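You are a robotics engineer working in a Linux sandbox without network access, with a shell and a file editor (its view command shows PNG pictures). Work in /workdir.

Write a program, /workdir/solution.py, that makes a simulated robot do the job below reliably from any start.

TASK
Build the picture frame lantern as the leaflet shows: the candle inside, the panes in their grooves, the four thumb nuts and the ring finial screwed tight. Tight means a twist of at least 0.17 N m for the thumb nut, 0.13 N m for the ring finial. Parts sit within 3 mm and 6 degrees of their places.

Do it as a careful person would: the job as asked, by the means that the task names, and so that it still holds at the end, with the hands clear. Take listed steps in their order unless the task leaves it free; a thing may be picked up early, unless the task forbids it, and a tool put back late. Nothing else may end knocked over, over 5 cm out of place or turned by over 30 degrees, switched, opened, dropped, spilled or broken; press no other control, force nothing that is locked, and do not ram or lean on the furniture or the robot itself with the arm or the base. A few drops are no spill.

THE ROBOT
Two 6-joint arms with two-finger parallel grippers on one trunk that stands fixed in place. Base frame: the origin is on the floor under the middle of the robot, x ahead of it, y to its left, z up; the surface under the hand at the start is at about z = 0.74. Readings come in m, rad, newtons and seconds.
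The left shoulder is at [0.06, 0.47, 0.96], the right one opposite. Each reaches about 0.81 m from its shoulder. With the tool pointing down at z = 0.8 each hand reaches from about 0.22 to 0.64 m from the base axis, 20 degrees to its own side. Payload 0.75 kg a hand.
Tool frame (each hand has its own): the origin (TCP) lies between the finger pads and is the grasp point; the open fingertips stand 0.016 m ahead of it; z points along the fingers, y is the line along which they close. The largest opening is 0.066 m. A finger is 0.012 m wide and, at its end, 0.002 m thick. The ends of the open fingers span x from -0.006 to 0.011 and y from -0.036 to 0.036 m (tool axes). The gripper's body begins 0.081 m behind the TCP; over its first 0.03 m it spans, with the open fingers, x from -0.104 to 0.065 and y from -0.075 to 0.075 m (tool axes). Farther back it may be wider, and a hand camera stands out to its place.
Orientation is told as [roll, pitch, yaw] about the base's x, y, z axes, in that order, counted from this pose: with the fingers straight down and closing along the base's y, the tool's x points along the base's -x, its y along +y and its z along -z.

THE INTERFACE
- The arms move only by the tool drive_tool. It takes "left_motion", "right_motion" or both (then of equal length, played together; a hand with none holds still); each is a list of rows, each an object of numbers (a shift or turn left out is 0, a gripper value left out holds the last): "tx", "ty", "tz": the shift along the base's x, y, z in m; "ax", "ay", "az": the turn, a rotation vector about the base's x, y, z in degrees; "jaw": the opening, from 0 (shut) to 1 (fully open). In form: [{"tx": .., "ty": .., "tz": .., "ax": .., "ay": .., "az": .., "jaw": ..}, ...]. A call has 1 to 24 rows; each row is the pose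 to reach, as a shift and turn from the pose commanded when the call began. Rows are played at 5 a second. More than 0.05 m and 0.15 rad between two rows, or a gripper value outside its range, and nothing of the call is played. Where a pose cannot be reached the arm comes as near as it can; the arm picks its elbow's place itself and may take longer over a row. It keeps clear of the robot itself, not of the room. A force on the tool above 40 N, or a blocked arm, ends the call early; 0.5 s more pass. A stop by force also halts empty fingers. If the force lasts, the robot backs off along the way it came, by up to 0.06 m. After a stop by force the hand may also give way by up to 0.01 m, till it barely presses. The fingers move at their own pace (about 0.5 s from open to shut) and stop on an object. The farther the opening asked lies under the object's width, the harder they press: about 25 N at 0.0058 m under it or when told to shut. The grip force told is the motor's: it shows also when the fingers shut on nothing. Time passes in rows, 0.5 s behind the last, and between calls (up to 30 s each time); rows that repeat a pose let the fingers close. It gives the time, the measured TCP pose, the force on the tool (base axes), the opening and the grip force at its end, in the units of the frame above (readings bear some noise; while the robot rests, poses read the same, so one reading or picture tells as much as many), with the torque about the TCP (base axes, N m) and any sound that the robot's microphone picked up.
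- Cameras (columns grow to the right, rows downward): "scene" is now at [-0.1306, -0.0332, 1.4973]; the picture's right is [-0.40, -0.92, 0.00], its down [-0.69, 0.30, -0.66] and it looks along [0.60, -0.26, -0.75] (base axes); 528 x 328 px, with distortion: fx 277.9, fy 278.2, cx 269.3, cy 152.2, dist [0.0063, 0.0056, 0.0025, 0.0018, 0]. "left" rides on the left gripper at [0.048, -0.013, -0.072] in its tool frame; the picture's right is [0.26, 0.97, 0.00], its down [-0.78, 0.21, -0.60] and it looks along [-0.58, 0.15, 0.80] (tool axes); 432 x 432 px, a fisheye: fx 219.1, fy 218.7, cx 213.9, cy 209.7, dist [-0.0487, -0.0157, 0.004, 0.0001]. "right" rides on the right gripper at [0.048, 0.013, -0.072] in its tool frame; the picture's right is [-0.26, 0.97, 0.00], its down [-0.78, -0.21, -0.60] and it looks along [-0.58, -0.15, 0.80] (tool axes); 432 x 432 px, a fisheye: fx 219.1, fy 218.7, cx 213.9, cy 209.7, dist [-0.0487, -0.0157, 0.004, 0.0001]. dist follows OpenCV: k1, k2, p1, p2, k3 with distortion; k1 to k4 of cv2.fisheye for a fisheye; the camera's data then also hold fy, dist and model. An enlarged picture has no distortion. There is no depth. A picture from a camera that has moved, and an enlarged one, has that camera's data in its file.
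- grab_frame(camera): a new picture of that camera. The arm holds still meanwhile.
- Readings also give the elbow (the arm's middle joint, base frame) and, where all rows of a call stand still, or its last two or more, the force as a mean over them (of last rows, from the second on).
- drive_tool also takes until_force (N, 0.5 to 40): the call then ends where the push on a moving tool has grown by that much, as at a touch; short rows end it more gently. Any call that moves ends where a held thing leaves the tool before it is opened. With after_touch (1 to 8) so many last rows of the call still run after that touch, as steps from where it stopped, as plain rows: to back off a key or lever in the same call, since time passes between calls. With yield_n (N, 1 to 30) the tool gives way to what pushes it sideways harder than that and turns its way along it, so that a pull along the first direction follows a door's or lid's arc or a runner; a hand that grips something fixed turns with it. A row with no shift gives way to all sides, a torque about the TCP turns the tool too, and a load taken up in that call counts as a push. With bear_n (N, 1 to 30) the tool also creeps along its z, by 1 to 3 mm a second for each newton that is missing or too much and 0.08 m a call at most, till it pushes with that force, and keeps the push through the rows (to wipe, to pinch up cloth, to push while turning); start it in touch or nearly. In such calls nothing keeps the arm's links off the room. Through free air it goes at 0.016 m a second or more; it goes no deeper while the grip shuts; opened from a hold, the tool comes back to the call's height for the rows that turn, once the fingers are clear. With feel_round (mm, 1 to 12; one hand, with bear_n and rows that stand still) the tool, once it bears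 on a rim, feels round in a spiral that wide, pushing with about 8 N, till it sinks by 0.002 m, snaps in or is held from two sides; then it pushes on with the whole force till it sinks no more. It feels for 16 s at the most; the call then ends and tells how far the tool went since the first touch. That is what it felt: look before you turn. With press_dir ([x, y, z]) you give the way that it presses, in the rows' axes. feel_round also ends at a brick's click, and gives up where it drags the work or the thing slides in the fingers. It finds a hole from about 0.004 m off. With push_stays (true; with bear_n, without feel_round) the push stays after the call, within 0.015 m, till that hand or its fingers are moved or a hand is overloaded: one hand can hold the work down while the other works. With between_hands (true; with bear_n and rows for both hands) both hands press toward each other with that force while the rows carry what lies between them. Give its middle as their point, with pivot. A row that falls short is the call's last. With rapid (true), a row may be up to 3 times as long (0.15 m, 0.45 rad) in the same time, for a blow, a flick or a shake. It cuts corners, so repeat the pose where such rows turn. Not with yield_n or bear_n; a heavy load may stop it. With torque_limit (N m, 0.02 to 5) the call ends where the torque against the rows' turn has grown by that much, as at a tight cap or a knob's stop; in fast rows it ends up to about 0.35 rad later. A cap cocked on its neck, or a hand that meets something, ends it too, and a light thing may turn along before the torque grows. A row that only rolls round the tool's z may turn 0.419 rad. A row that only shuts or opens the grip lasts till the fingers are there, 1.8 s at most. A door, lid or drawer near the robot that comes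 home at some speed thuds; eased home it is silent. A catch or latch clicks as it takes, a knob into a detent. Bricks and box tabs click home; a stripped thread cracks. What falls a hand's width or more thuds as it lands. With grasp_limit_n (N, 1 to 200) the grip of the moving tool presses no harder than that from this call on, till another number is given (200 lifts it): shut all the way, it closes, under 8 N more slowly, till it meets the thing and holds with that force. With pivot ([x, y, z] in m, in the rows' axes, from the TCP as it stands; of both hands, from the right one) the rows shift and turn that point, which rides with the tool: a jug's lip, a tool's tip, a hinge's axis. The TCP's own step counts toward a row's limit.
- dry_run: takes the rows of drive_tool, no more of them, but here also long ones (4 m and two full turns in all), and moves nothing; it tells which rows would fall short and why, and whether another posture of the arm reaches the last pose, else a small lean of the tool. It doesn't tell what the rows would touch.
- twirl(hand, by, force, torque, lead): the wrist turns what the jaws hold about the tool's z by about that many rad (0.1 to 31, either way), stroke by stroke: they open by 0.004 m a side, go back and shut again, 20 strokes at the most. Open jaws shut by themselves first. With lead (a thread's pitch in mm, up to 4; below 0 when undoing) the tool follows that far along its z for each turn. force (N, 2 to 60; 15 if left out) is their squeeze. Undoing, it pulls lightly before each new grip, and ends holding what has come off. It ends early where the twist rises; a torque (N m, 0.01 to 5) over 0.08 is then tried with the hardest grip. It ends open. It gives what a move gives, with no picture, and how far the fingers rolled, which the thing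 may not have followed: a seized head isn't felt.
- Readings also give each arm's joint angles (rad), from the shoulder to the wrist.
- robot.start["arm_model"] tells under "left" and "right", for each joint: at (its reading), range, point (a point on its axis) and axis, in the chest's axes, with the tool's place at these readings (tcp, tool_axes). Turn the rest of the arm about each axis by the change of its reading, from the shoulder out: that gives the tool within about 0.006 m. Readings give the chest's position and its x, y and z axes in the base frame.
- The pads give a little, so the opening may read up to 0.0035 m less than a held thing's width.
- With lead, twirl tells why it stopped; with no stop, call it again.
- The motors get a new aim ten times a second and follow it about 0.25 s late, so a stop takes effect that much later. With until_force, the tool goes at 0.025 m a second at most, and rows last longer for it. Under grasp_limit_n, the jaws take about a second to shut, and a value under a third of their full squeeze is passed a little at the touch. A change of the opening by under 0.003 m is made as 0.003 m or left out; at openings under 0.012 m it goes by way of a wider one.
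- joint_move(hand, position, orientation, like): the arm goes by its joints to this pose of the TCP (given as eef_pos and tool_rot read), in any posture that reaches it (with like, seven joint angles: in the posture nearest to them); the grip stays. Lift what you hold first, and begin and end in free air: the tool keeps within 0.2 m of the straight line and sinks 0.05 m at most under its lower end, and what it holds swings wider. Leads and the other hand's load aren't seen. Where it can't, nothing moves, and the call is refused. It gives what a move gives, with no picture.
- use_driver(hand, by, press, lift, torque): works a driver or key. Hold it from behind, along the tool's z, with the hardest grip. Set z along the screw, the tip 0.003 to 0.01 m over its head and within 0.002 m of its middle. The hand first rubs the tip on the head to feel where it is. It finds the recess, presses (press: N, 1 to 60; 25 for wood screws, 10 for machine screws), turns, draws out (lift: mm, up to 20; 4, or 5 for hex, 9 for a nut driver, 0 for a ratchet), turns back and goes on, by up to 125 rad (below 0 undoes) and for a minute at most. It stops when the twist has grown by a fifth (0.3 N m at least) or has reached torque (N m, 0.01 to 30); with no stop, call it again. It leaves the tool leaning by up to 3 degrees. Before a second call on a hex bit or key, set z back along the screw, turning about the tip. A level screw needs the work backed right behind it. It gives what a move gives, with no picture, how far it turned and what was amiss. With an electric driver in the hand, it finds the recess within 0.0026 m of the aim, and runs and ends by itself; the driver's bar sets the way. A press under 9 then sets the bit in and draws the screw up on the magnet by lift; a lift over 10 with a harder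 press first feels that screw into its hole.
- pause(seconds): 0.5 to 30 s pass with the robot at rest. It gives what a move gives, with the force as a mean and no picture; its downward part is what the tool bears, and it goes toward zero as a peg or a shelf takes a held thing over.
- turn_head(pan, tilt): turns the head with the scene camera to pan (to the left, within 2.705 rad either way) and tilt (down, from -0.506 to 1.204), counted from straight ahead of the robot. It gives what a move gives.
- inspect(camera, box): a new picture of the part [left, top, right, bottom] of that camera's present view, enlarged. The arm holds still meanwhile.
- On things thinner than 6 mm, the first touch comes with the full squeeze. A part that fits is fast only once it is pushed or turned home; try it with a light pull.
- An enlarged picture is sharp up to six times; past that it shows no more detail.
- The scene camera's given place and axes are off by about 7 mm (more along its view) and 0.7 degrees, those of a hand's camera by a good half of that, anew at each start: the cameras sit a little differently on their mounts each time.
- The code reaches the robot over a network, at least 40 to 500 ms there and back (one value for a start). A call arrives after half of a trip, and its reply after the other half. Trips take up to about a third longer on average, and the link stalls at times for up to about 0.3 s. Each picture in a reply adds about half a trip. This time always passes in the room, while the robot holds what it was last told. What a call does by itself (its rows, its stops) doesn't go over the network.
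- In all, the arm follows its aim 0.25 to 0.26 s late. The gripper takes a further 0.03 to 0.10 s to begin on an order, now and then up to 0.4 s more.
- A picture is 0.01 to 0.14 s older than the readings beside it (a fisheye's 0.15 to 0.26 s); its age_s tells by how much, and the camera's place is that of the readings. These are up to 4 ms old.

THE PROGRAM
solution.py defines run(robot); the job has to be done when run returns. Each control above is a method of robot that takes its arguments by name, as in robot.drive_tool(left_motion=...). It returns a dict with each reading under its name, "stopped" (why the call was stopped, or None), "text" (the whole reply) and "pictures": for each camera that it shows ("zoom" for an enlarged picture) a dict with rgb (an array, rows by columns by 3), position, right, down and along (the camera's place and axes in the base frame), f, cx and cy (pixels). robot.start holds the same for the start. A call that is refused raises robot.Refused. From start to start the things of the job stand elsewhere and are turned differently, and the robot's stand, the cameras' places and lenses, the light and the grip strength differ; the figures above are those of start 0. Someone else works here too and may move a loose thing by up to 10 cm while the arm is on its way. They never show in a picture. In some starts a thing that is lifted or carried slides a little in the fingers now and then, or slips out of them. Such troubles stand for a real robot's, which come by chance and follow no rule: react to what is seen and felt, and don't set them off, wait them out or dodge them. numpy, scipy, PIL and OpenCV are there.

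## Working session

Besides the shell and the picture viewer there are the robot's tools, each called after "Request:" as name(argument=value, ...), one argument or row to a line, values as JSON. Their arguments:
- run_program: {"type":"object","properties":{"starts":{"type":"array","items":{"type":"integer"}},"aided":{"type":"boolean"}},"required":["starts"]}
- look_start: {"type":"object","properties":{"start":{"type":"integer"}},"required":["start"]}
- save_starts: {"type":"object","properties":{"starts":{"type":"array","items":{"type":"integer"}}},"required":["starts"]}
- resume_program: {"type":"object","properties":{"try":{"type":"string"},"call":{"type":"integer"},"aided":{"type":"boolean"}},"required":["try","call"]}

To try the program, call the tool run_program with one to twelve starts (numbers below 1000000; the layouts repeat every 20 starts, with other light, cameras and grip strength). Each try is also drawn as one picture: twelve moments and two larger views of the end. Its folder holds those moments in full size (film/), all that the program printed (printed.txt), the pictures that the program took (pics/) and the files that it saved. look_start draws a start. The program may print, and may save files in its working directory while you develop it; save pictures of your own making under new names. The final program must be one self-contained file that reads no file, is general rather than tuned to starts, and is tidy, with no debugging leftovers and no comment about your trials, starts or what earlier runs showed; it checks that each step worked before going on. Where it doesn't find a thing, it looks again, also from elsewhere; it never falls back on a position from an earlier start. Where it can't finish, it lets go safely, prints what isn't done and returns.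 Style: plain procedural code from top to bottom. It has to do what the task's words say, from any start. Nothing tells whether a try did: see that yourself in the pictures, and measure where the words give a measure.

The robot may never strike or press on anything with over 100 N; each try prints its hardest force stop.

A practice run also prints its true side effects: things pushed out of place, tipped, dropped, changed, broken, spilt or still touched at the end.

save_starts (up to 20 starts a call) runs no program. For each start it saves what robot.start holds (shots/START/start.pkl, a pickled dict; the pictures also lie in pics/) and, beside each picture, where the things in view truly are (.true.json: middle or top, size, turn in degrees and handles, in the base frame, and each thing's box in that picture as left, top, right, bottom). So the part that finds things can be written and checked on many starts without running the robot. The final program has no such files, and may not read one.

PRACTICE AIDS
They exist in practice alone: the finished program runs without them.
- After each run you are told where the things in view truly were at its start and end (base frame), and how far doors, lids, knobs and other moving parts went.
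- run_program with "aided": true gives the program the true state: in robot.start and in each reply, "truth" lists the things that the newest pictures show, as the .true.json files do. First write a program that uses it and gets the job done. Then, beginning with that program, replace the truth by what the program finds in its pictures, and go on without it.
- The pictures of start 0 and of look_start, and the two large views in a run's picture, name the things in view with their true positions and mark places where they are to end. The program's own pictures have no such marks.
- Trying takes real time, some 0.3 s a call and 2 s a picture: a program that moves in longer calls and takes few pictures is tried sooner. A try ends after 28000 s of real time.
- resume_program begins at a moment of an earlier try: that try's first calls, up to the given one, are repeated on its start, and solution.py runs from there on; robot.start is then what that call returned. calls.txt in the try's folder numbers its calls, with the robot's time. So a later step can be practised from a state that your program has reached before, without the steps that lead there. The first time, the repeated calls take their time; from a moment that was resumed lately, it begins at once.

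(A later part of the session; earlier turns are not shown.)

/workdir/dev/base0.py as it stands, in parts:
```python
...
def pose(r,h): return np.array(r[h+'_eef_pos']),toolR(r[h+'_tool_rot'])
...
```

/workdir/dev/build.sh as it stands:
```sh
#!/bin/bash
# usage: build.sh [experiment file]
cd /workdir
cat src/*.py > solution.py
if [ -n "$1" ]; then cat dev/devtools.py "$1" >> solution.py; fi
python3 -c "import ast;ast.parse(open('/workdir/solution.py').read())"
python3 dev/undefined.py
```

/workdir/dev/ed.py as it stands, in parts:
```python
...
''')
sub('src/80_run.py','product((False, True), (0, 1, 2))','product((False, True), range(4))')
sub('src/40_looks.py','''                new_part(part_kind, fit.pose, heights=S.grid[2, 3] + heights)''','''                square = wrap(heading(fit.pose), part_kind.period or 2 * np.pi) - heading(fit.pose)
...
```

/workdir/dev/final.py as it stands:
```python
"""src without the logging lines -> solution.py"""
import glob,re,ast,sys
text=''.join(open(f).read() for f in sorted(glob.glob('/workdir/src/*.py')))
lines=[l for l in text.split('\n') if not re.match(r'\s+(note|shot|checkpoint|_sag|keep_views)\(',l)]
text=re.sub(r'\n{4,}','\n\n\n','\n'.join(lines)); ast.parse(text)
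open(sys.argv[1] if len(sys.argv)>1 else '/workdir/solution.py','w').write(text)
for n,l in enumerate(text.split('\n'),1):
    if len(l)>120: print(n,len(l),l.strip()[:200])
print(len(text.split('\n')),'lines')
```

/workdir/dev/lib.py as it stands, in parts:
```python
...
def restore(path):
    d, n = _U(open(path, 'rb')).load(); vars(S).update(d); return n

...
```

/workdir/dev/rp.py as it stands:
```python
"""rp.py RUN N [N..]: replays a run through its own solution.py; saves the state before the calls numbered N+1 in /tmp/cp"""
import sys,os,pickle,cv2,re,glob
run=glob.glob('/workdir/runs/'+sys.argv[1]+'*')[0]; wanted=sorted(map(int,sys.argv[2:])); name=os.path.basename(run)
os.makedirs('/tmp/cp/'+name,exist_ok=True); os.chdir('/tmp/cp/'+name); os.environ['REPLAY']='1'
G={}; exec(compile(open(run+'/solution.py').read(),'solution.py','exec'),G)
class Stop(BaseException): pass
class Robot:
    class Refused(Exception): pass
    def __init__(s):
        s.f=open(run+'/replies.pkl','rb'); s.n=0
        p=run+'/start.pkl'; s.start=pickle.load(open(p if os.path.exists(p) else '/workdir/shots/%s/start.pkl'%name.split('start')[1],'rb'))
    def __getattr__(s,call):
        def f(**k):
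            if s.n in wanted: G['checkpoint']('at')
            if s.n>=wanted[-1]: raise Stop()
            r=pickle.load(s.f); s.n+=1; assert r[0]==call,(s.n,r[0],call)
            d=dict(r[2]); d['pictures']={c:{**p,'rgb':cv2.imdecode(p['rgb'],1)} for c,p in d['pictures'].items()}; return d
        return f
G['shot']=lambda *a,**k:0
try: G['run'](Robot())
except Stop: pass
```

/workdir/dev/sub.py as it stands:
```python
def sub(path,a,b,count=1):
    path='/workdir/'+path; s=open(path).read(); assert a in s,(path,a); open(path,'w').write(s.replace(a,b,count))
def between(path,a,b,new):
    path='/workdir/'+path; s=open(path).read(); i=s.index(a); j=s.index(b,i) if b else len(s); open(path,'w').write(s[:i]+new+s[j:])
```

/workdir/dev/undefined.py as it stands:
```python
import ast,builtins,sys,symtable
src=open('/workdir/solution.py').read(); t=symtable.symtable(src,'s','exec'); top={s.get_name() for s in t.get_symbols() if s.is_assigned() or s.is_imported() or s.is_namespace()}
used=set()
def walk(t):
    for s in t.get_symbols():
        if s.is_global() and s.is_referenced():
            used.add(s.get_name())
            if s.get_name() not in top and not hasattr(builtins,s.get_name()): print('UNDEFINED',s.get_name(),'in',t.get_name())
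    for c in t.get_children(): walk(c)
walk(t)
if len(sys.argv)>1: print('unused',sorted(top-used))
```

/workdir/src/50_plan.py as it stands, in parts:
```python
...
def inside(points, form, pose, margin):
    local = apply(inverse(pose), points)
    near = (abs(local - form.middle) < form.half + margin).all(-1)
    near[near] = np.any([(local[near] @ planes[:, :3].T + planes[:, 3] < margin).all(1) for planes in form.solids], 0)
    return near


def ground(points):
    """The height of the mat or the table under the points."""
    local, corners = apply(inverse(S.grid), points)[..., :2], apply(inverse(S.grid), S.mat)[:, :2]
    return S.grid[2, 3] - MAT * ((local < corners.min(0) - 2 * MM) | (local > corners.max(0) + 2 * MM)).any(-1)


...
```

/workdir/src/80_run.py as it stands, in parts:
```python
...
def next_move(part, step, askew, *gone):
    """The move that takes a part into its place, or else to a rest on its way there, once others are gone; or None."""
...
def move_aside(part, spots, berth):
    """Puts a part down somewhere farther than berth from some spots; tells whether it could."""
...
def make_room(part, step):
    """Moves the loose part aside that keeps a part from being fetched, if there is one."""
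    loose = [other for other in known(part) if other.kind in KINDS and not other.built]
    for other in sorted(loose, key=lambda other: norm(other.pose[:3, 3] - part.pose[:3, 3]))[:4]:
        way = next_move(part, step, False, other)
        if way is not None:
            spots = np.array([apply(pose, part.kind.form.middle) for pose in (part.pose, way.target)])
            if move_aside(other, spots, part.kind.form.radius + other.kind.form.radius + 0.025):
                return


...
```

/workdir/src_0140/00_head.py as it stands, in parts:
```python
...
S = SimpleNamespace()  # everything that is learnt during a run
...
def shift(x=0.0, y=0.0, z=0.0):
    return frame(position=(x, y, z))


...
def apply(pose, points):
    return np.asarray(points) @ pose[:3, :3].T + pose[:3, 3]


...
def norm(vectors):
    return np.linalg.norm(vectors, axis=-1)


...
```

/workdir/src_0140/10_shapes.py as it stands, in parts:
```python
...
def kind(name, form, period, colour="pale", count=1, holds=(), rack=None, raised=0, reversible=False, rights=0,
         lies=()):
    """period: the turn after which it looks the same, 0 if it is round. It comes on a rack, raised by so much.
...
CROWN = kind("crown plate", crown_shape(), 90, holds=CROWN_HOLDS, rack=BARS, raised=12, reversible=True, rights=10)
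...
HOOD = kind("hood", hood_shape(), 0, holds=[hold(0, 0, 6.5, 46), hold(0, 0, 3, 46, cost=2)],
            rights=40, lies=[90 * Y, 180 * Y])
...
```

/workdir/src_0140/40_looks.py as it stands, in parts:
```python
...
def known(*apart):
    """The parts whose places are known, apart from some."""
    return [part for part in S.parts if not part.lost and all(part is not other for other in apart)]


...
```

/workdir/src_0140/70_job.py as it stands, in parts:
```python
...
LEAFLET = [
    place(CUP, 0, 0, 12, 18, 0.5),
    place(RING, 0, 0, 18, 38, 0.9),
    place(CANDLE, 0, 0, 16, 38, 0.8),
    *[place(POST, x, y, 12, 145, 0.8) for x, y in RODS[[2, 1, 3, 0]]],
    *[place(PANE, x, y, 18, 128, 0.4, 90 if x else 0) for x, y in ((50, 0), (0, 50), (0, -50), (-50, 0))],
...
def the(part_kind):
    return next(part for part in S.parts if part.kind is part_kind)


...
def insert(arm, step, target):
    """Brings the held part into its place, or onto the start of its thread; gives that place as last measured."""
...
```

```bash
cd /workdir; cat src/40_looks.py
```

```text
# ---------------------------------------------------------------- the scene camera

TABLE = 0.74
MAT_COLOUR = np.array([0.79, 1.0, 1.12])


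def box_around(view, points, least=0):
    """The part of a picture that holds the points, at least so many pixels wide."""
    pixels, size = project(view, points), np.array(view.rgb.shape[1::-1])
    half = np.maximum((np.ptp(pixels, axis=0) / size).max() * size, least * size / size[0]) / 2
    half = np.minimum(half, size / 2 - 2)
    middle = np.clip((pixels.min(0) + pixels.max(0)) / 2, half + 1, size - half - 1)
    return [int(value) for value in np.r_[middle - half, middle + half]]


def table_colours(view, height, spacing):
    """Points all over the table and their colours, which are black outside the picture."""
    x, y = np.meshgrid(np.arange(0.1, 0.9, spacing), np.arange(-0.9, 0.9, spacing))
    points = np.stack([x, y, np.full(x.shape, height)], -1)
    pixels = project(view, points)
    return points, pick_pixels(cv2.GaussianBlur(view.rgb, (0, 0), 1.0), pixels) * in_picture(view, pixels)[..., None]


def balance_colours(camera):
    """Takes a whole picture and learns the camera's colour cast from the mat, the bluest part of the table."""
    view = make_view(command("grab_frame", camera=camera)["pictures"][camera])
    rgb = table_colours(view, TABLE, 4 * MM)[1]
    rgb = np.r_[rgb[rgb[..., 1] > 70], [MAT_COLOUR]]
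    blueness = rgb[:, 2] / (rgb[:, 0] + 1)
    mat = np.median(rgb[blueness >= np.percentile(blueness, 88)], 0)
    S.balance[camera] = np.float32(np.clip(MAT_COLOUR * mat[1] / mat, 0.8, 1.25))
    note("balance", camera, S.balance[camera])
    return amended(view, rgb=view.rgb * S.balance[camera])


def enlarge(camera, box):
    view = make_view(command("inspect", camera=camera, box=box)["pictures"]["zoom"])
    return amended(view, rgb=view.rgb * S.balance[camera])


def mat_corners(view, height, spacing):
    """The corners of the largest blue patch on the table, or None."""
    points, rgb = table_colours(view, height, spacing)
    patches = ndimage.binary_opening(ndimage.binary_closing(is_blue(rgb), iterations=2), iterations=2)
    patches = ndimage.label(patches)[0]
    sizes = np.bincount(patches.ravel())[1:]
    if sizes.max(initial=0) * spacing ** 2 < 0.03:
        return None
    corners = cv2.boxPoints(cv2.minAreaRect(points[patches == sizes.argmax() + 1][:, :2].astype(np.float32)))
    return np.c_[corners, np.full(4, height)]


def panorama():
    """One sharp scene picture of the mat and what stands on it, put together from enlarged ones."""
    size, zoom = np.array(S.scene.rgb.shape[1::-1]), 1100 / S.scene.focal[0]
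    rim = S.mat + 0.02 * unit(S.mat - S.mat.mean(0))
    spots = np.linspace(np.linspace(rim[0], rim[1], 30), np.linspace(rim[3], rim[2], 30), 30).reshape(-1, 3)
    pixels = np.clip(project(S.scene, np.r_[spots, spots + 0.15 * Z]), 4, size - 5)
    low, high, middle = pixels.min(0), pixels.max(0), pixels.mean(0)
    view = amended(S.scene, focal=S.scene.focal * zoom, centre=(S.scene.centre - low) * zoom)
    view.rgb = np.zeros((*((high - low) * zoom).astype(int)[::-1], 3), np.float32)
    half = size / zoom / 2
    cells = ((pixels - low) / (high - low + 1e-6) * np.ceil((high - low) / half / 2)).astype(int) @ [1, 100]
    groups = [pixels[cells == cell] for cell in np.unique(cells)]
    for group in sorted(groups, key=lambda group: norm(group.mean(0) - middle)):
        at = np.clip(middle, group.max(0) - half, group.min(0) + half)
        tile = enlarge("scene", [int(value) for value in np.r_[at - half - 3, at + half + 4]])
        scale = view.focal / tile.focal
        warp = np.c_[np.diag(scale), view.centre - scale * tile.centre]
        rgb, cover = (cv2.warpAffine(image, warp, view.rgb.shape[1::-1], flags=cv2.INTER_CUBIC)
                      for image in (tile.rgb, np.pad(np.ones(np.array(tile.rgb.shape[:2]) - 4), 2)))
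        both, fresh = (cover > 0.5) & (view.rgb[..., 2] > 0), (cover > 0.5) & (view.rgb[..., 2] == 0)
        gain = np.median(view.rgb[both] / rgb[both].clip(1), 0) if both.any() else 1
        view.rgb[fresh] = (gain * rgb[fresh]).clip(1)
    return view


def find_mat():
    """Turns the head to the mat and sets up the world frame on its grid; gives a picture of it."""
    for pan in (0.0, -0.6, 0.6):
        command("turn_head", pan=pan, tilt=0.95)
        S.scene = balance_colours("scene")
        S.mat = mat_corners(S.scene, TABLE, 4 * MM)
        if S.mat is None:
            continue
        way = S.mat.mean(0) + 0.05 * Z - S.scene.pose[:3, 3]
        command("turn_head", pan=float(np.arctan2(way[1], way[0])), tilt=float(np.arctan2(-way[2], norm(way[:2]))))
        S.scene = balance_colours("scene")
        view = panorama()
        if any(level_on_grid(view, blur) for blur in (1.5, 2.0, 1.2)):
            return view
    raise Trouble("the mat is not in sight")


def level_on_grid(view, blur):
    sight, planes = grid_points(view, blur)
    lines = np.cross(planes @ view.pose[:3, :3].T, Z)
    S.grid = shift(z=TABLE) @ spin(np.angle(np.exp(4j * np.arctan2(lines[:, 1], lines[:, 0])).sum()) / 4)
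    seen = fit_grid(sight, planes, view.focal[0], view.told, True)
    if seen is None:
        return False
    note("level", blur, len(sight), len(seen.miss) / len(sight), gap(seen.pose, view.told) * 1000)
    centre = S.mat.mean(0)
    told = view.told @ inverse(seen.pose)
    level = shift(*apply(told, centre)) @ spin(heading(told)) @ shift(*-centre)
    S.grid, S.scene.pose = level @ S.grid, level @ seen.pose
    view.pose = S.scene.pose
    corners = mat_corners(view, S.grid[2, 3], 2 * MM)
    S.mat = S.mat if corners is None else corners
    return corners is not None


# ---------------------------------------------------------------- finding parts

def silhouette(view, form, pose):
    mask = np.zeros(view.rgb.shape[:2], np.uint8)
    for hull in form.hulls:
        cv2.fillConvexPoly(mask, cv2.convexHull(project(view, apply(pose, hull)).round().astype(np.int32)), 1)
    return mask > 0


def colour_masks(view):
    """Where dark, brass and pale parts may be."""
    rgb = view.plain
    blue = is_blue(rgb)
    mat = np.median(rgb[blue], 0)
    dark = rgb.max(-1) < 0.5 * mat[2]
    brass = rgb[..., 2] / mat[2] < 0.6 * rgb[..., 1] / mat[1]
    return {"dark": dark & ~brass, "brass": brass, "pale": ~blue & ~ndimage.binary_erosion(dark, iterations=3)}


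def edge_maps(view):
    """For eight directions, how surely an edge runs across it close to each pixel."""
    gx, gy = edge_slopes(view)
    angles = np.arange(8) * np.pi / 8
    sizes = [norm(gx * np.float32(np.cos(angle)) + gy * np.float32(np.sin(angle))) for angle in angles]
    contrast = (np.array(sizes) - np.roll(sizes, 4, 0)).clip(0) / (view.plain.mean(-1) + 40)
    return ndimage.gaussian_filter(contrast ** 2 / (contrast ** 2 + 0.04 ** 2), (0, 0.7, 0.7))


def nearest_pixels(view, points):
    pixels = project(view, points).round().astype(int)
    return pixels[..., 1].clip(0, view.rgb.shape[0] - 1), pixels[..., 0].clip(0, view.rgb.shape[1] - 1)


def edge_spots(view, points, tangents):
    """Where edge samples lie in the edge maps."""
    along = project(view, points + MM * tangents) - project(view, points)
    direction = np.round(np.arctan2(along[..., 0], -along[..., 1]) * 8 / np.pi).astype(int) % 8
    return direction, *nearest_pixels(view, points)


def edge_score(view, maps, form, pose, shifts):
    """How well a shape's edges meet the picture's, for each of some small shifts."""
    seen, points, _ = visible_edges(view, form, pose, [])
    if len(points) < 12:
        return np.zeros(len(shifts))
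    seen, points = seen[::len(points) // 100 + 1], points[::len(points) // 100 + 1]
    direction = edge_spots(view, points, form.edges[seen, 3:6] @ pose[:3, :3].T)[0]
    return maps[(direction, *nearest_pixels(view, points + shifts[:, None]))].mean(1)


def candidates(view, maps, coloured, part_kind, rest, spots):
    """Likely poses of a part that lies as in rest, as pairs of score and pose."""
    form, found = part_kind.racked, []
    period = part_kind.period if tilt(rest) < 0.1 else 2 * np.pi
    inner = np.random.default_rng(0).permutation(form.inner)[:32]
    allowed, fill = ndimage.binary_dilation(coloured, iterations=2), ndimage.gaussian_filter(coloured * 1.0, 0.8)
    for yaw in np.arange(0, period + 1e-6, 3.5 * MM / form.radius):
        pose, places, misses = spin(yaw) @ rest, spots, np.zeros(len(spots), int)
        for number, point in enumerate(apply(pose, inner[:14])):
            misses = misses + ~allowed[nearest_pixels(view, places + point)]
            places, misses = places[misses <= number // 5], misses[misses <= number // 5]
        cells = np.floor(places[:, 0] / 0.1) * 100 + np.floor(places[:, 1] / 0.1)
        for cell in np.unique(cells):
            group = places[cells == cell]
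            scores = edge_score(view, maps, form, shift(*group.mean(0)) @ pose, group - group.mean(0))
            scores *= fill[nearest_pixels(view, group[:, None] + apply(pose, inner))].mean(1)
            scores *= silhouette(view, form, shift(*group.mean(0)) @ pose).sum() ** 0.5
            for apart in (4 * MM, 15 * MM, 0):
                best = group[scores.argmax()]
                found.append((scores.max(), shift(*best) @ pose))
                scores = scores * (norm(group - best) > apart)
    return found


def search(view, part_kind, rests, parts):
    """Looks for parts of a kind all over the mat, apart from some known parts; gives the best fit or None."""
    if not hasattr(view, "maps"):
        view.maps, view.masks = edge_maps(view), colour_masks(view)
    taken = np.zeros(view.rgb.shape[:2], bool)
    for part in parts:
        taken |= silhouette(view, part.kind.form, part.pose)
    coloured = view.masks[part_kind.colour] | taken
    maps = view.maps * ~ndimage.binary_dilation(taken, iterations=1)
    low, high = S.mat.min(0), S.mat.max(0)
    x, y = np.meshgrid(np.arange(low[0], high[0], 2 * MM), np.arange(low[1], high[1], 2 * MM))
    spots = np.c_[x.ravel(), y.ravel(), np.full(x.size, S.grid[2, 3])]
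    found = [pair for rest in rests for pair in candidates(view, maps, coloured, part_kind, rest, spots)]
    guesses = []
    for _, pose in sorted(found, key=lambda pair: -pair[0]):
        if len(guesses) < 7 and all(norm(gap(pose, other)[:3]) > 4 * MM for other in guesses):
            guesses.append(pose)
    others = [(part.kind.form, part.pose, 1.5 * MM) for part in parts]
    fits = [fit_shape([(view, others)], part_kind.racked, pose, spread(2.5, 0.3, 0.6, 3)) for pose in guesses]
    for fit in fits:
        own = silhouette(view, part_kind.racked, fit.pose)
        fit.share *= np.sqrt((coloured & own & ~taken).sum() / max((own & ~taken).sum(), 0.7 * own.sum(), 1))
        fit.area = own.sum()
    return max((fit for fit in fits if fit.share > 0.3), key=lambda fit: fit.share * fit.area ** 0.5, default=None)


def new_part(part_kind, pose, **state):
    part = SimpleNamespace(kind=part_kind, pose=pose, built=part_kind is BASE, lost=False, heights=[pose[2, 3]])
    S.parts.append(amended(part, **state))


def known(*apart):
    """The parts whose places are known, apart from some."""
    return [part for part in S.parts if not part.lost and all(part is not other for other in apart)]


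def find_rack(view, part):
    """Looks for the rack that a part comes on."""
    rack, others = part.kind.rack, [(other.kind.form, other.pose, 0.5 * MM) for other in known()]
    floor = shift(z=S.grid[2, 3] - part.pose[2, 3]) @ upright(part.pose)
    if rack is PEG:
        return new_part(PEG, floor)
    yaws = np.arange(0, rack.period - 1e-6, 15 * DEG if rack is CROSS else part.kind.period)
    fit = max((fit_shape([(view, others)], rack.form, floor @ spin(yaw), spread(3, 0.2, 0.2, 4)) for yaw in yaws),
              key=lambda fit: fit.share)
    note("rack", rack.name, fit.share, gap(fit.pose, floor) * 1000)
    if fit.share > 0.3:
        new_part(rack, upright(fit.pose))


def survey(view):
    """Finds the parts of the kit and their racks. A part that is not found counts as lost."""
    S.parts = []
    for part_kind in KINDS:
        heights = np.unique([0, part_kind.raised])
        for _ in range(part_kind.count):
            fit = search(view, part_kind, [shift(z=part_kind.raised)], known())
            if fit is None:
                new_part(part_kind, shift(*S.mat.mean(0)), lost=True)
            else:
                note("found", part_kind.name, fit.share, fit.pose[:3, 3] * 1000, heading(fit.pose) / DEG)
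                square = wrap(heading(fit.pose), part_kind.period or 2 * np.pi) - heading(fit.pose)
                new_part(part_kind, fit.pose @ spin(square), heights=S.grid[2, 3] + heights)
    for part in known():
        if part.kind.rack is not None:
            find_rack(view, part)


# ---------------------------------------------------------------- the hand cameras

GRID_BOX = [110, 25, 320, 235]


def hand_shapes(tool, opening, margin):
    fingers = [moved(pose, (pose[..., :3, 1].T * opening / 2).T) for pose in (tool, tool @ spin(np.pi))]
    return [(FINGER, pose, margin) for pose in fingers] + [(PALM, tool, margin)]


def in_the_way(parts, own=None):
    """What may hide some parts from the scene camera, or from the camera of the arm own."""
    others = [(other.kind.form, other.pose, 0.5 * MM) for other in known(*parts)]
    for arm in S.arms:
        shapes = hand_shapes(tool_pose(arm), arm.opening, 1.0 * MM if arm is own else 3 * MM)
        others += shapes[:2] if arm is own else shapes
    return others


def hand_view(arm, box):
    view = enlarge(arm.name, box)
    view.pose = tool_pose(arm) @ camera_mount(arm)
    return view


def close_up(arm, points):
    """An enlarged picture of the points, from the arm's camera or, with no arm, from the scene camera."""
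    if arm is None:
        view = enlarge("scene", box_around(S.scene, points, 88))
        view.pose = S.scene.pose
        return view
    arm.lens.pose = tool_pose(arm) @ camera_mount(arm)
    ahead = unit(points - arm.lens.pose[:3, 3]) @ arm.lens.pose[:3, 2] > 0.62
    return hand_view(arm, box_around(arm.lens, points[ahead], 72) if ahead.any() else GRID_BOX)


def read_grid(view, rough=False):
    """The camera pose that the grid gives, or None. The jagged lines of a very sharp picture need more blur."""
    for blur in (1.3, 1.9):
        lines = (*grid_points(view, blur), view.focal[0], view.pose)
        seen = fit_grid(*lines, rough) or fit_grid(*lines, True)
        if seen is not None:
            return seen
        note("nogrid", blur, len(lines[0]))
    return None


def look(arm):
    """Corrects the joint readings by a picture of the grid; gives the picture."""
    view = hand_view(arm, GRID_BOX)
    seen = read_grid(view)
    if seen is not None:
        camera, slope, _ = camera_slopes(arm, arm.joints)
        weighted = slope.T @ seen.certainty
        total = weighted @ slope + np.eye(6) / (3 * ENCODER_NOISE) ** 2
        correction = np.linalg.solve(total, weighted @ gap(seen.pose, camera))
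        note("look", correction * 1000, len(seen.miss), seen.miss.std() * 1000)
        if abs(correction).max() < 0.02:
            arm.correction = correction
            view.pose = tool_pose(arm) @ camera_mount(arm)
            view.seen = seen
    return view


def learn_from(arm, seen):
    arm.sightings.append((arm.joints.copy(), seen))
    calibrate(arm)
    arm.correction = np.zeros(6)
    for axis in (0, 1):
        lines, misses = seen.line[seen.axis == axis], seen.miss[seen.axis == axis]
        S.misprint[axis] += 0.4 * np.bincount(lines, misses, 200) / (np.bincount(lines, minlength=200) + 60)


def grid_cell(view):
    """The grid repeats: this gives the shift of the camera, by whole cells, at which the parts fit its picture."""
    cells = np.array([[x, y, 0] for x in range(-2, 3) for y in range(-2, 3)]) @ S.grid[:3, :3].T * GRID
    near = np.array([[x, y, 0] for x in (-1, 0, 1) for y in (-1, 0, 1)]) * 0.7 * MM
    maps, votes = edge_maps(view), np.zeros(len(cells))
    for part in known():
        scores = edge_score(view, maps, part.kind.form, part.pose, (near - cells[:, None]).reshape(-1, 3))
        votes += scores.reshape(len(cells), -1).max(1) ** 2
    second, first = np.sort(votes)[-2:]
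    note("cell", cells[votes.argmax()], first, second)
    return cells[votes.argmax()] if first > 1.3 * second else None


def park(arm):
    """Takes the hand to its own side, out of the scene camera's view of the mat."""
    move(arm, [reach(arm, shift(0.32, arm.pivots[0][1], 1.05) @ FINGERS_DOWN)])


def calibrate_arm(arm):
    """Looks at the mat from many poses."""
    middle, side = S.mat.mean(0), np.sign(arm.pivots[0][1])
    across = np.clip(side * np.array([0.08, 0.2, 0.32]), S.mat[:, 1].min() + 0.1, S.mat[:, 1].max() - 0.1)
    stops = [(1, 0, 0, 0), (0, 60, -20, -20), (2, 130, 25, -10), (1, 90, 0, 25), (0, 20, -10, -30), (2, -40, -25, 15),
             (1, -120, 25, -15), (0, -80, -25, -5), (2, -10, 5, -30), (1, 30, 20, 10), (0, -30, -15, -15)]
    for place, yaw, roll, pitch in stops:
        lean = frame(turn(np.array([-side * roll, pitch, 0]) * DEG) @ turn(yaw * DEG * Z))
        joints = reach(arm, shift(middle[0], across[place], middle[2]) @ lean @ shift(z=0.25) @ FINGERS_DOWN)
        if joints is None:
            continue
        move(arm, [joints])
        if not arm.sightings:
            balance_colours(arm.name)
        view = hand_view(arm, GRID_BOX)
        seen = read_grid(view, True)
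        if seen is None:
            continue
        view.pose = seen.pose
        cell = grid_cell(view)
        if cell is not None:
            seen.pose = shift(*cell) @ seen.pose
            note("cal", gap(seen.pose, camera_slopes(arm, arm.joints)[0]) * 1000, len(seen.miss))
            learn_from(arm, seen)
    note("calibration", arm.name, arm.calibration * 1000)
    if len(arm.sightings) < 5:
        raise Trouble(f"the {arm.name} camera does not make out the mat")
```

```bash
cd /workdir; python3 dev/final.py /tmp/final_try.py; bash dev/build.sh dev/none.py; cat > dev/t94.py <<'E'
exec(open('lib.py').read())
def withdraw(arm): pass
def panorama(): return None
def free_spots(view,part,*gone):
    g=np.array([[x,y,S.grid[2,3]] for x in np.arange(0.26,0.55,0.008) for y in np.arange(-0.4,0.2,0.008)]); r=abs(part.kind.form.corners[:,:2]).max()+0.008
    ok=np.all([ground(g+[dx*r,dy*r,0])==S.grid[2,3] for dx in (1,-1) for dy in (1,-1)],0)
    for o in known(part,*gone): ok&=~inside(g+[0,0,0.005],o.kind.bulk,o.pose,r)
    return g[ok]
def pick(part,way): print('pick',part.kind.name,way.arm.name); way.arm.held=part
def leave(arm,target,holder): arm.held.pose=target; print('leave',target[:3,3]); arm.held=None
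restore(glob.glob('/workdir/runs/052_start94/cp_*_step11.pkl')[0]); step=LEAFLET[11]; step.support=the(step.on); S.overview=None
for p in S.parts: print(p.kind.name,p.built,p.pose[:3,3]*1000)
part=the(CROWN)
t=time.time(); w=next_move(part,step,False); print('plain',w and (w.arm.name,w.cost,w.target[:3,3],w.rest is not None),time.time()-t)
the(HOOD).pose=shift(0.329,0.091,S.grid[2,3])
t=time.time(); w=next_move(part,step,False); print('blocked',w and (w.arm.name,w.cost,w.target[:3,3],w.rest is not None),time.time()-t)
t=time.time(); make_room(part,step); print(time.time()-t)
t=time.time(); w=next_move(part,step,False); print('after',w and (w.arm.name,w.cost,w.target[:3,3],w.rest is not None),time.time()-t)
E
cd dev; timeout 560 python3 t94.py
```

```text
2419 lines
base True [ 444.29 -172.69  744.64]
crown plate False [490.12 148.99 756.88]
roof False [509.37  -1.1  744.88]
post True [ 394.63 -122.34  756.59]
post True [ 493.94 -223.02  756.68]
post True [ 494.62 -123.02  756.64]
post True [ 393.95 -222.34  756.64]
pane True [ 394.28 -172.34  762.61]
pane True [ 443.94 -222.68  762.66]
pane True [ 444.62 -122.68  762.61]
pane True [ 494.28 -173.02  762.66]
beaded ring True [ 444.28 -172.68  762.64]
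candle True [ 444.28 -172.68  760.64]
hood False [299.63  -0.01 744.89]
candle cup True [ 444.29 -172.68  756.64]
ring finial False [298.93 -95.03 744.89]
thumb nut False [ 291.79 -485.11  744.93]
thumb nut False [ 292.77 -305.11  744.9 ]
thumb nut False [ 292.17 -425.11  744.9 ]
thumb nut False [ 292.41 -365.1   744.92]
pair of bars False [489.96 148.95 744.91]
peg False [ 377.35 -425.65  744.91]
peg False [ 377.69 -365.55  744.91]
peg False [ 378.02 -305.62  744.91]
peg False [ 376.93 -485.67  744.91]
pane holder False [ 496.43 -490.83  744.91]
pane holder False [ 496.34 -435.85  744.91]
pane holder False [ 496.83 -380.9   744.91]
pane holder False [ 496.9  -325.81  744.91]
cross False [394.06  -0.49 744.9 ]
plain ('left', np.float64(3.4838181631808967), array([0.32, 0.1 , 0.74]), True) 1.631593942642212
blocked None 0.24506092071533203
ASIDE roof left 10.93 [ 324.   -160.    744.91]
pick roof left
leave [ 0.32 -0.16  0.74]
0.7011921405792236
after ('left', np.float64(7.954062212140575), array([0.51, 0.  , 0.74]), True) 0.49550890922546387
```

```bash
cd /workdir; python3 - <<'E'
import sys; sys.path.insert(0,'dev')
from sub import sub
sub('src/80_run.py','''    for other in sorted(loose, key=lambda other: norm(other.pose[:3, 3] - part.pose[:3, 3]))[:4]:
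        way = next_move(part, step, False, other)
        if way is not None:
            spots = np.array([apply(pose, part.kind.form.middle) for pose in (part.pose, way.target)])
            if move_aside(other, spots, part.kind.form.radius + other.kind.form.radius + 0.025):
                return
''','''    loose.sort(key=lambda other: norm(other.pose[:3, 3] - part.pose[:3, 3]))
    options = [(next_move(part, step, False, other), other) for other in loose[:4]]
    for way, other in sorted((pair for pair in options if pair[0]), key=lambda pair: pair[0].cost):
        spots = np.array([apply(pose, part.kind.form.middle) for pose in (part.pose, way.target)])
        if move_aside(other, spots, part.kind.form.radius + other.kind.form.radius + 0.025):
            return
''')
E
cd dev; timeout 560 python3 t94.py | tail -8; cd ..; bash dev/build.sh dev/none.py
```

```text
cross False [394.06  -0.49 744.9 ]
plain ('left', np.float64(3.4838181631808967), array([0.32, 0.1 , 0.74]), True) 1.5533063411712646
blocked None 0.23172974586486816
ASIDE hood left 8.88 [340.   -96.   744.91]
pick hood left
leave [ 0.34 -0.1   0.74]
2.768561363220215
after ('left', np.float64(0.2995602320359652), array([0.32, 0.08, 0.74]), True) 1.38736891746521
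```

Request:
run_program(
  starts=[102,108],
)

```text
start 102: the program ran to its end; ended at 1967 s after 1062 calls; force stops 0; side effects: none; picture: runs/054_start102/film.png
truly, at the start (base frame, m): candle cup middle [0.353, 0.108, 0.759], turned -90.0 degrees; beaded ring middle [0.383, 0.008, 0.761], turned -90.0 degrees; unlit candle middle [0.353, 0.188, 0.776], turned -90.0 degrees; grooved post middle [0.368, -0.297, 0.804], turned -90.0 degrees; framed pane middle [0.488, -0.316, 0.8], turned 0.0 degrees; grooved post middle [0.368, -0.357, 0.804], turned -90.0 degrees; framed pane middle [0.488, -0.371, 0.8], turned 0.0 degrees; grooved post middle [0.368, -0.417, 0.804], turned -90.0 degrees; framed pane middle [0.488, -0.426, 0.8], turned 0.0 degrees; grooved post middle [0.368, -0.477, 0.804], turned -90.0 degrees; framed pane middle [0.488, -0.481, 0.8], turned 0.0 degrees; lantern crown plate middle [0.478, 0.158, 0.762], turned -90.0 degrees; lantern roof middle [0.498, 0.008, 0.781], turned -90.0 degrees; round hood middle [0.288, 0.008, 0.752], turned -90.0 degrees; thumb nut middle [0.283, -0.297, 0.754], turned -90.0 degrees; thumb nut middle [0.283, -0.357, 0.754], turned -90.0 degrees
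truly, at the end (base frame, m): candle cup middle [0.438, -0.168, 0.771], turned -95.0 degrees; beaded ring middle [0.438, -0.167, 0.769], turned -129.0 degrees; unlit candle middle [0.438, -0.168, 0.792], turned -95.0 degrees; grooved post middle [0.492, -0.122, 0.816], turned -95.0 degrees; framed pane middle [0.488, -0.172, 0.818], turned 85.0 degrees; grooved post middle [0.484, -0.222, 0.816], turned -95.0 degrees; framed pane middle [0.442, -0.118, 0.818], turned -5.0 degrees; grooved post middle [0.392, -0.114, 0.816], turned -94.0 degrees; framed pane middle [0.434, -0.218, 0.818], turned -5.0 degrees; grooved post middle [0.385, -0.214, 0.816], turned -95.0 degrees; framed pane middle [0.389, -0.164, 0.818], turned 85.0 degrees; lantern crown plate middle [0.438, -0.168, 0.878], turned -94.0 degrees; lantern roof middle [0.438, -0.168, 0.91], turned -95.0 degrees; round hood middle [0.438, -0.168, 0.93], turned -95.0 degrees; thumb nut middle [0.492, -0.122, 0.89], turned 89.0 degrees; thumb nut middle [0.484, -0.222, 0.89], turned 81.0 degrees
The lantern is built.

start 108: the program ran to its end; ended at 1720 s after 1125 calls; force stops 0; side effects: none; picture: runs/054_start108/film.png
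truly, at the start (base frame, m): candle cup middle [0.353, 0.108, 0.759], turned -90.0 degrees; beaded ring middle [0.383, 0.008, 0.761], turned -90.0 degrees; unlit candle middle [0.353, 0.188, 0.776], turned -90.0 degrees; grooved post middle [0.368, -0.297, 0.804], turned -90.0 degrees; framed pane middle [0.488, -0.316, 0.8], turned 0.0 degrees; grooved post middle [0.368, -0.357, 0.804], turned -90.0 degrees; framed pane middle [0.488, -0.371, 0.8], turned 0.0 degrees; grooved post middle [0.368, -0.417, 0.804], turned -90.0 degrees; framed pane middle [0.488, -0.426, 0.8], turned 0.0 degrees; grooved post middle [0.368, -0.477, 0.804], turned -90.0 degrees; framed pane middle [0.488, -0.481, 0.8], turned 0.0 degrees; lantern crown plate middle [0.478, 0.158, 0.762], turned -90.0 degrees; lantern roof middle [0.498, 0.008, 0.781], turned -90.0 degrees; round hood middle [0.288, 0.008, 0.752], turned -90.0 degrees; thumb nut middle [0.283, -0.297, 0.754], turned -90.0 degrees; thumb nut middle [0.283, -0.357, 0.754], turned -90.0 degrees
truly, at the end (base frame, m): candle cup middle [0.429, -0.173, 0.771], turned -94.0 degrees; beaded ring middle [0.429, -0.173, 0.769], turned -150.0 degrees; unlit candle middle [0.428, -0.173, 0.792], turned -94.0 degrees; grooved post middle [0.483, -0.127, 0.816], turned -94.0 degrees; framed pane middle [0.479, -0.176, 0.818], turned 86.0 degrees; grooved post middle [0.476, -0.227, 0.816], turned -94.0 degrees; framed pane middle [0.432, -0.123, 0.818], turned -4.0 degrees; grooved post middle [0.383, -0.12, 0.816], turned -92.0 degrees; framed pane middle [0.426, -0.224, 0.818], turned -4.0 degrees; grooved post middle [0.376, -0.22, 0.816], turned -95.0 degrees; framed pane middle [0.379, -0.17, 0.818], turned 86.0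 degrees; lantern crown plate middle [0.429, -0.173, 0.878], turned -94.0 degrees; lantern roof middle [0.429, -0.173, 0.91], turned -95.0 degrees; round hood middle [0.429, -0.173, 0.93], turned -96.0 degrees; thumb nut middle [0.482, -0.127, 0.89], turned 89.0 degrees; thumb nut middle [0.476, -0.226, 0.89], turned 81.0 degrees
Trying again: the crown plate is not seated
The lantern is built.
```

```bash
cd /workdir; for s in 102 108; do echo == $s; grep -E "TROUBLE|ASIDE|RELAY|HUNT|CONFIRM|TWIST" runs/054_start$s/log.txt | cut -c1-220; done
```

```text
== 102
[90 218s] RELAY candle cup left 0.18  [ 0.  0. 14.] [ 0.27 -0.05  0.74] yaw 0.08 -14.99 lean 0.25 0.0 tilt 0.25 0.0 open 52.0
[171 351s] RELAY candle left 0.04  [ 0.  0. 40.] [ 0.33 -0.02  0.74] yaw -0.09 0.01 lean 0.34 0.0 tilt 0.34 0.0 open 44.0
[475 860s] RELAY crown plate left 3.78  [ 0.  49.   6.5] [0.31 0.11 0.74] yaw -0.0 0.01 lean 0.05 0.0 tilt 0.05 0.0 open 46.0
[627 1146s] TWIST 0.02 [0.06 0.07 0.19 0.28 0.28] 2 [0.05 0.07 0.19 0.28 0.28]
[703 1301s] TWIST 0.03 [0.05 0.05 0.07 0.24 0.28] 1 [-0.02  0.05  0.07  0.24  0.28]
[776 1448s] TWIST 0.03 [0.06 0.07 0.07 0.24 0.32] 1 [0.06 0.06 0.03 0.24 0.32]
[853 1605s] TWIST 0.03 [0.04 0.05 0.06 0.24 0.27] 1 [0.05 0.03 0.03 0.24 0.27]
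[994 1850s] TWIST 0.03 [0.05 0.05 0.06 0.07 0.08] 0 [-0.02  0.03  0.02  0.07  0.03]
[1014 1884s] TWIST 0.03 [0.06 0.07 0.07 0.07 0.08] 0 [0.05 0.06 0.07 0.06 0.03]
[1033 1917s] TWIST 0.03 [0.06 0.07 0.07 0.07 0.08] 0 [0.03 0.04 0.03 0.05 0.05]
[1045 1936s] TWIST 0.03 [0.1  0.13 0.17 0.18 0.25] 2 [0.13 0.1  0.17 0.18 0.25]
== 108
[87 186s] RELAY candle cup left 0.17  [ 0.  0. 14.] [ 0.27 -0.04  0.75] yaw 0.02 -14.87 lean 0.15 0.0 tilt 0.15 0.0 open 52.0
[172 299s] RELAY candle left 0.03  [ 0.  0. 40.] [ 0.27 -0.04  0.75] yaw -0.07 0.13 lean 0.22 0.0 tilt 0.22 0.0 open 44.0
[472 695s] RELAY crown plate left 4.59  [ 0.  49.   6.5] [0.31 0.12 0.75] yaw 0.15 0.13 lean 0.07 0.0 tilt 0.07 0.0 open 46.0
[521 764s] TROUBLE the crown plate is not seated
[550 810s] HUNT crown plate [ 425.17 -161.31  782.76] 0.75 0.38 0.65 [ 425.91 -160.35  882.89] [-0.04  0.    1.  ]
[561 835s] CONFIRM crown plate [(np.float64(322.1477492505032), np.float64(0.9991372922363476)), (np.float64(289.1349710000855), np.float64(-0.9991287116528228))] [0.8  0.8  0.7  0.67] [ 425.8  -160.39  134.37] [-0.04 -0
[661 987s] TWIST 0.04 [0.05 0.08 0.09 0.29 0.3 ] 1 [0.02 0.08 0.09 0.29 0.3 ]
[740 1123s] TWIST 0.04 [0.04 0.05 0.06 0.27 0.29] 1 [0.02 0.03 0.02 0.27 0.29]
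[815 1250s] TWIST 0.04 [0.05 0.05 0.07 0.28 0.28] 1 [0.05 0.05 0.07 0.28 0.28]
[891 1380s] TWIST 0.04 [0.05 0.06 0.07 0.25 0.32] 1 [0.04 0.03 0.01 0.25 0.32]
[961 1462s] RELAY ring finial right 2.49  [0.  0.  7.5] [ 0.29 -0.03  0.75] yaw 89.66 0.13 lean 9.96 10.0 tilt 0.06 0.0 open 34.0
[1060 1628s] TWIST 0.04 [0.05 0.05 0.05 0.05 0.07] 0 [0.05 0.01 0.   0.04 0.05]
[1078 1653s] TWIST 0.04 [0.05 0.05 0.07 0.08 0.09] 0 [0.01 0.02 0.04 0.01 0.01]
[1097 1680s] TWIST 0.04 [0.05 0.06 0.07 0.08 0.09] 0 [0.   0.03 0.02 0.03 0.05]
[1108 1694s] TWIST 0.04 [0.09 0.12 0.16 0.18 0.22] 2 [0.04 0.12 0.18 0.16 0.22]
```

```bash
cd /workdir; python3 dev/final.py; python3 dev/undefined.py u; awk 'length>120' solution.py | wc -l; cp solution.py dev/final_0350.py; cp -r src src_0350; grep -nE "note\(|shot\(|checkpoint|open\(|pickle|truth" solution.py
```

```text
2419 lines
unused ['run']
0
```

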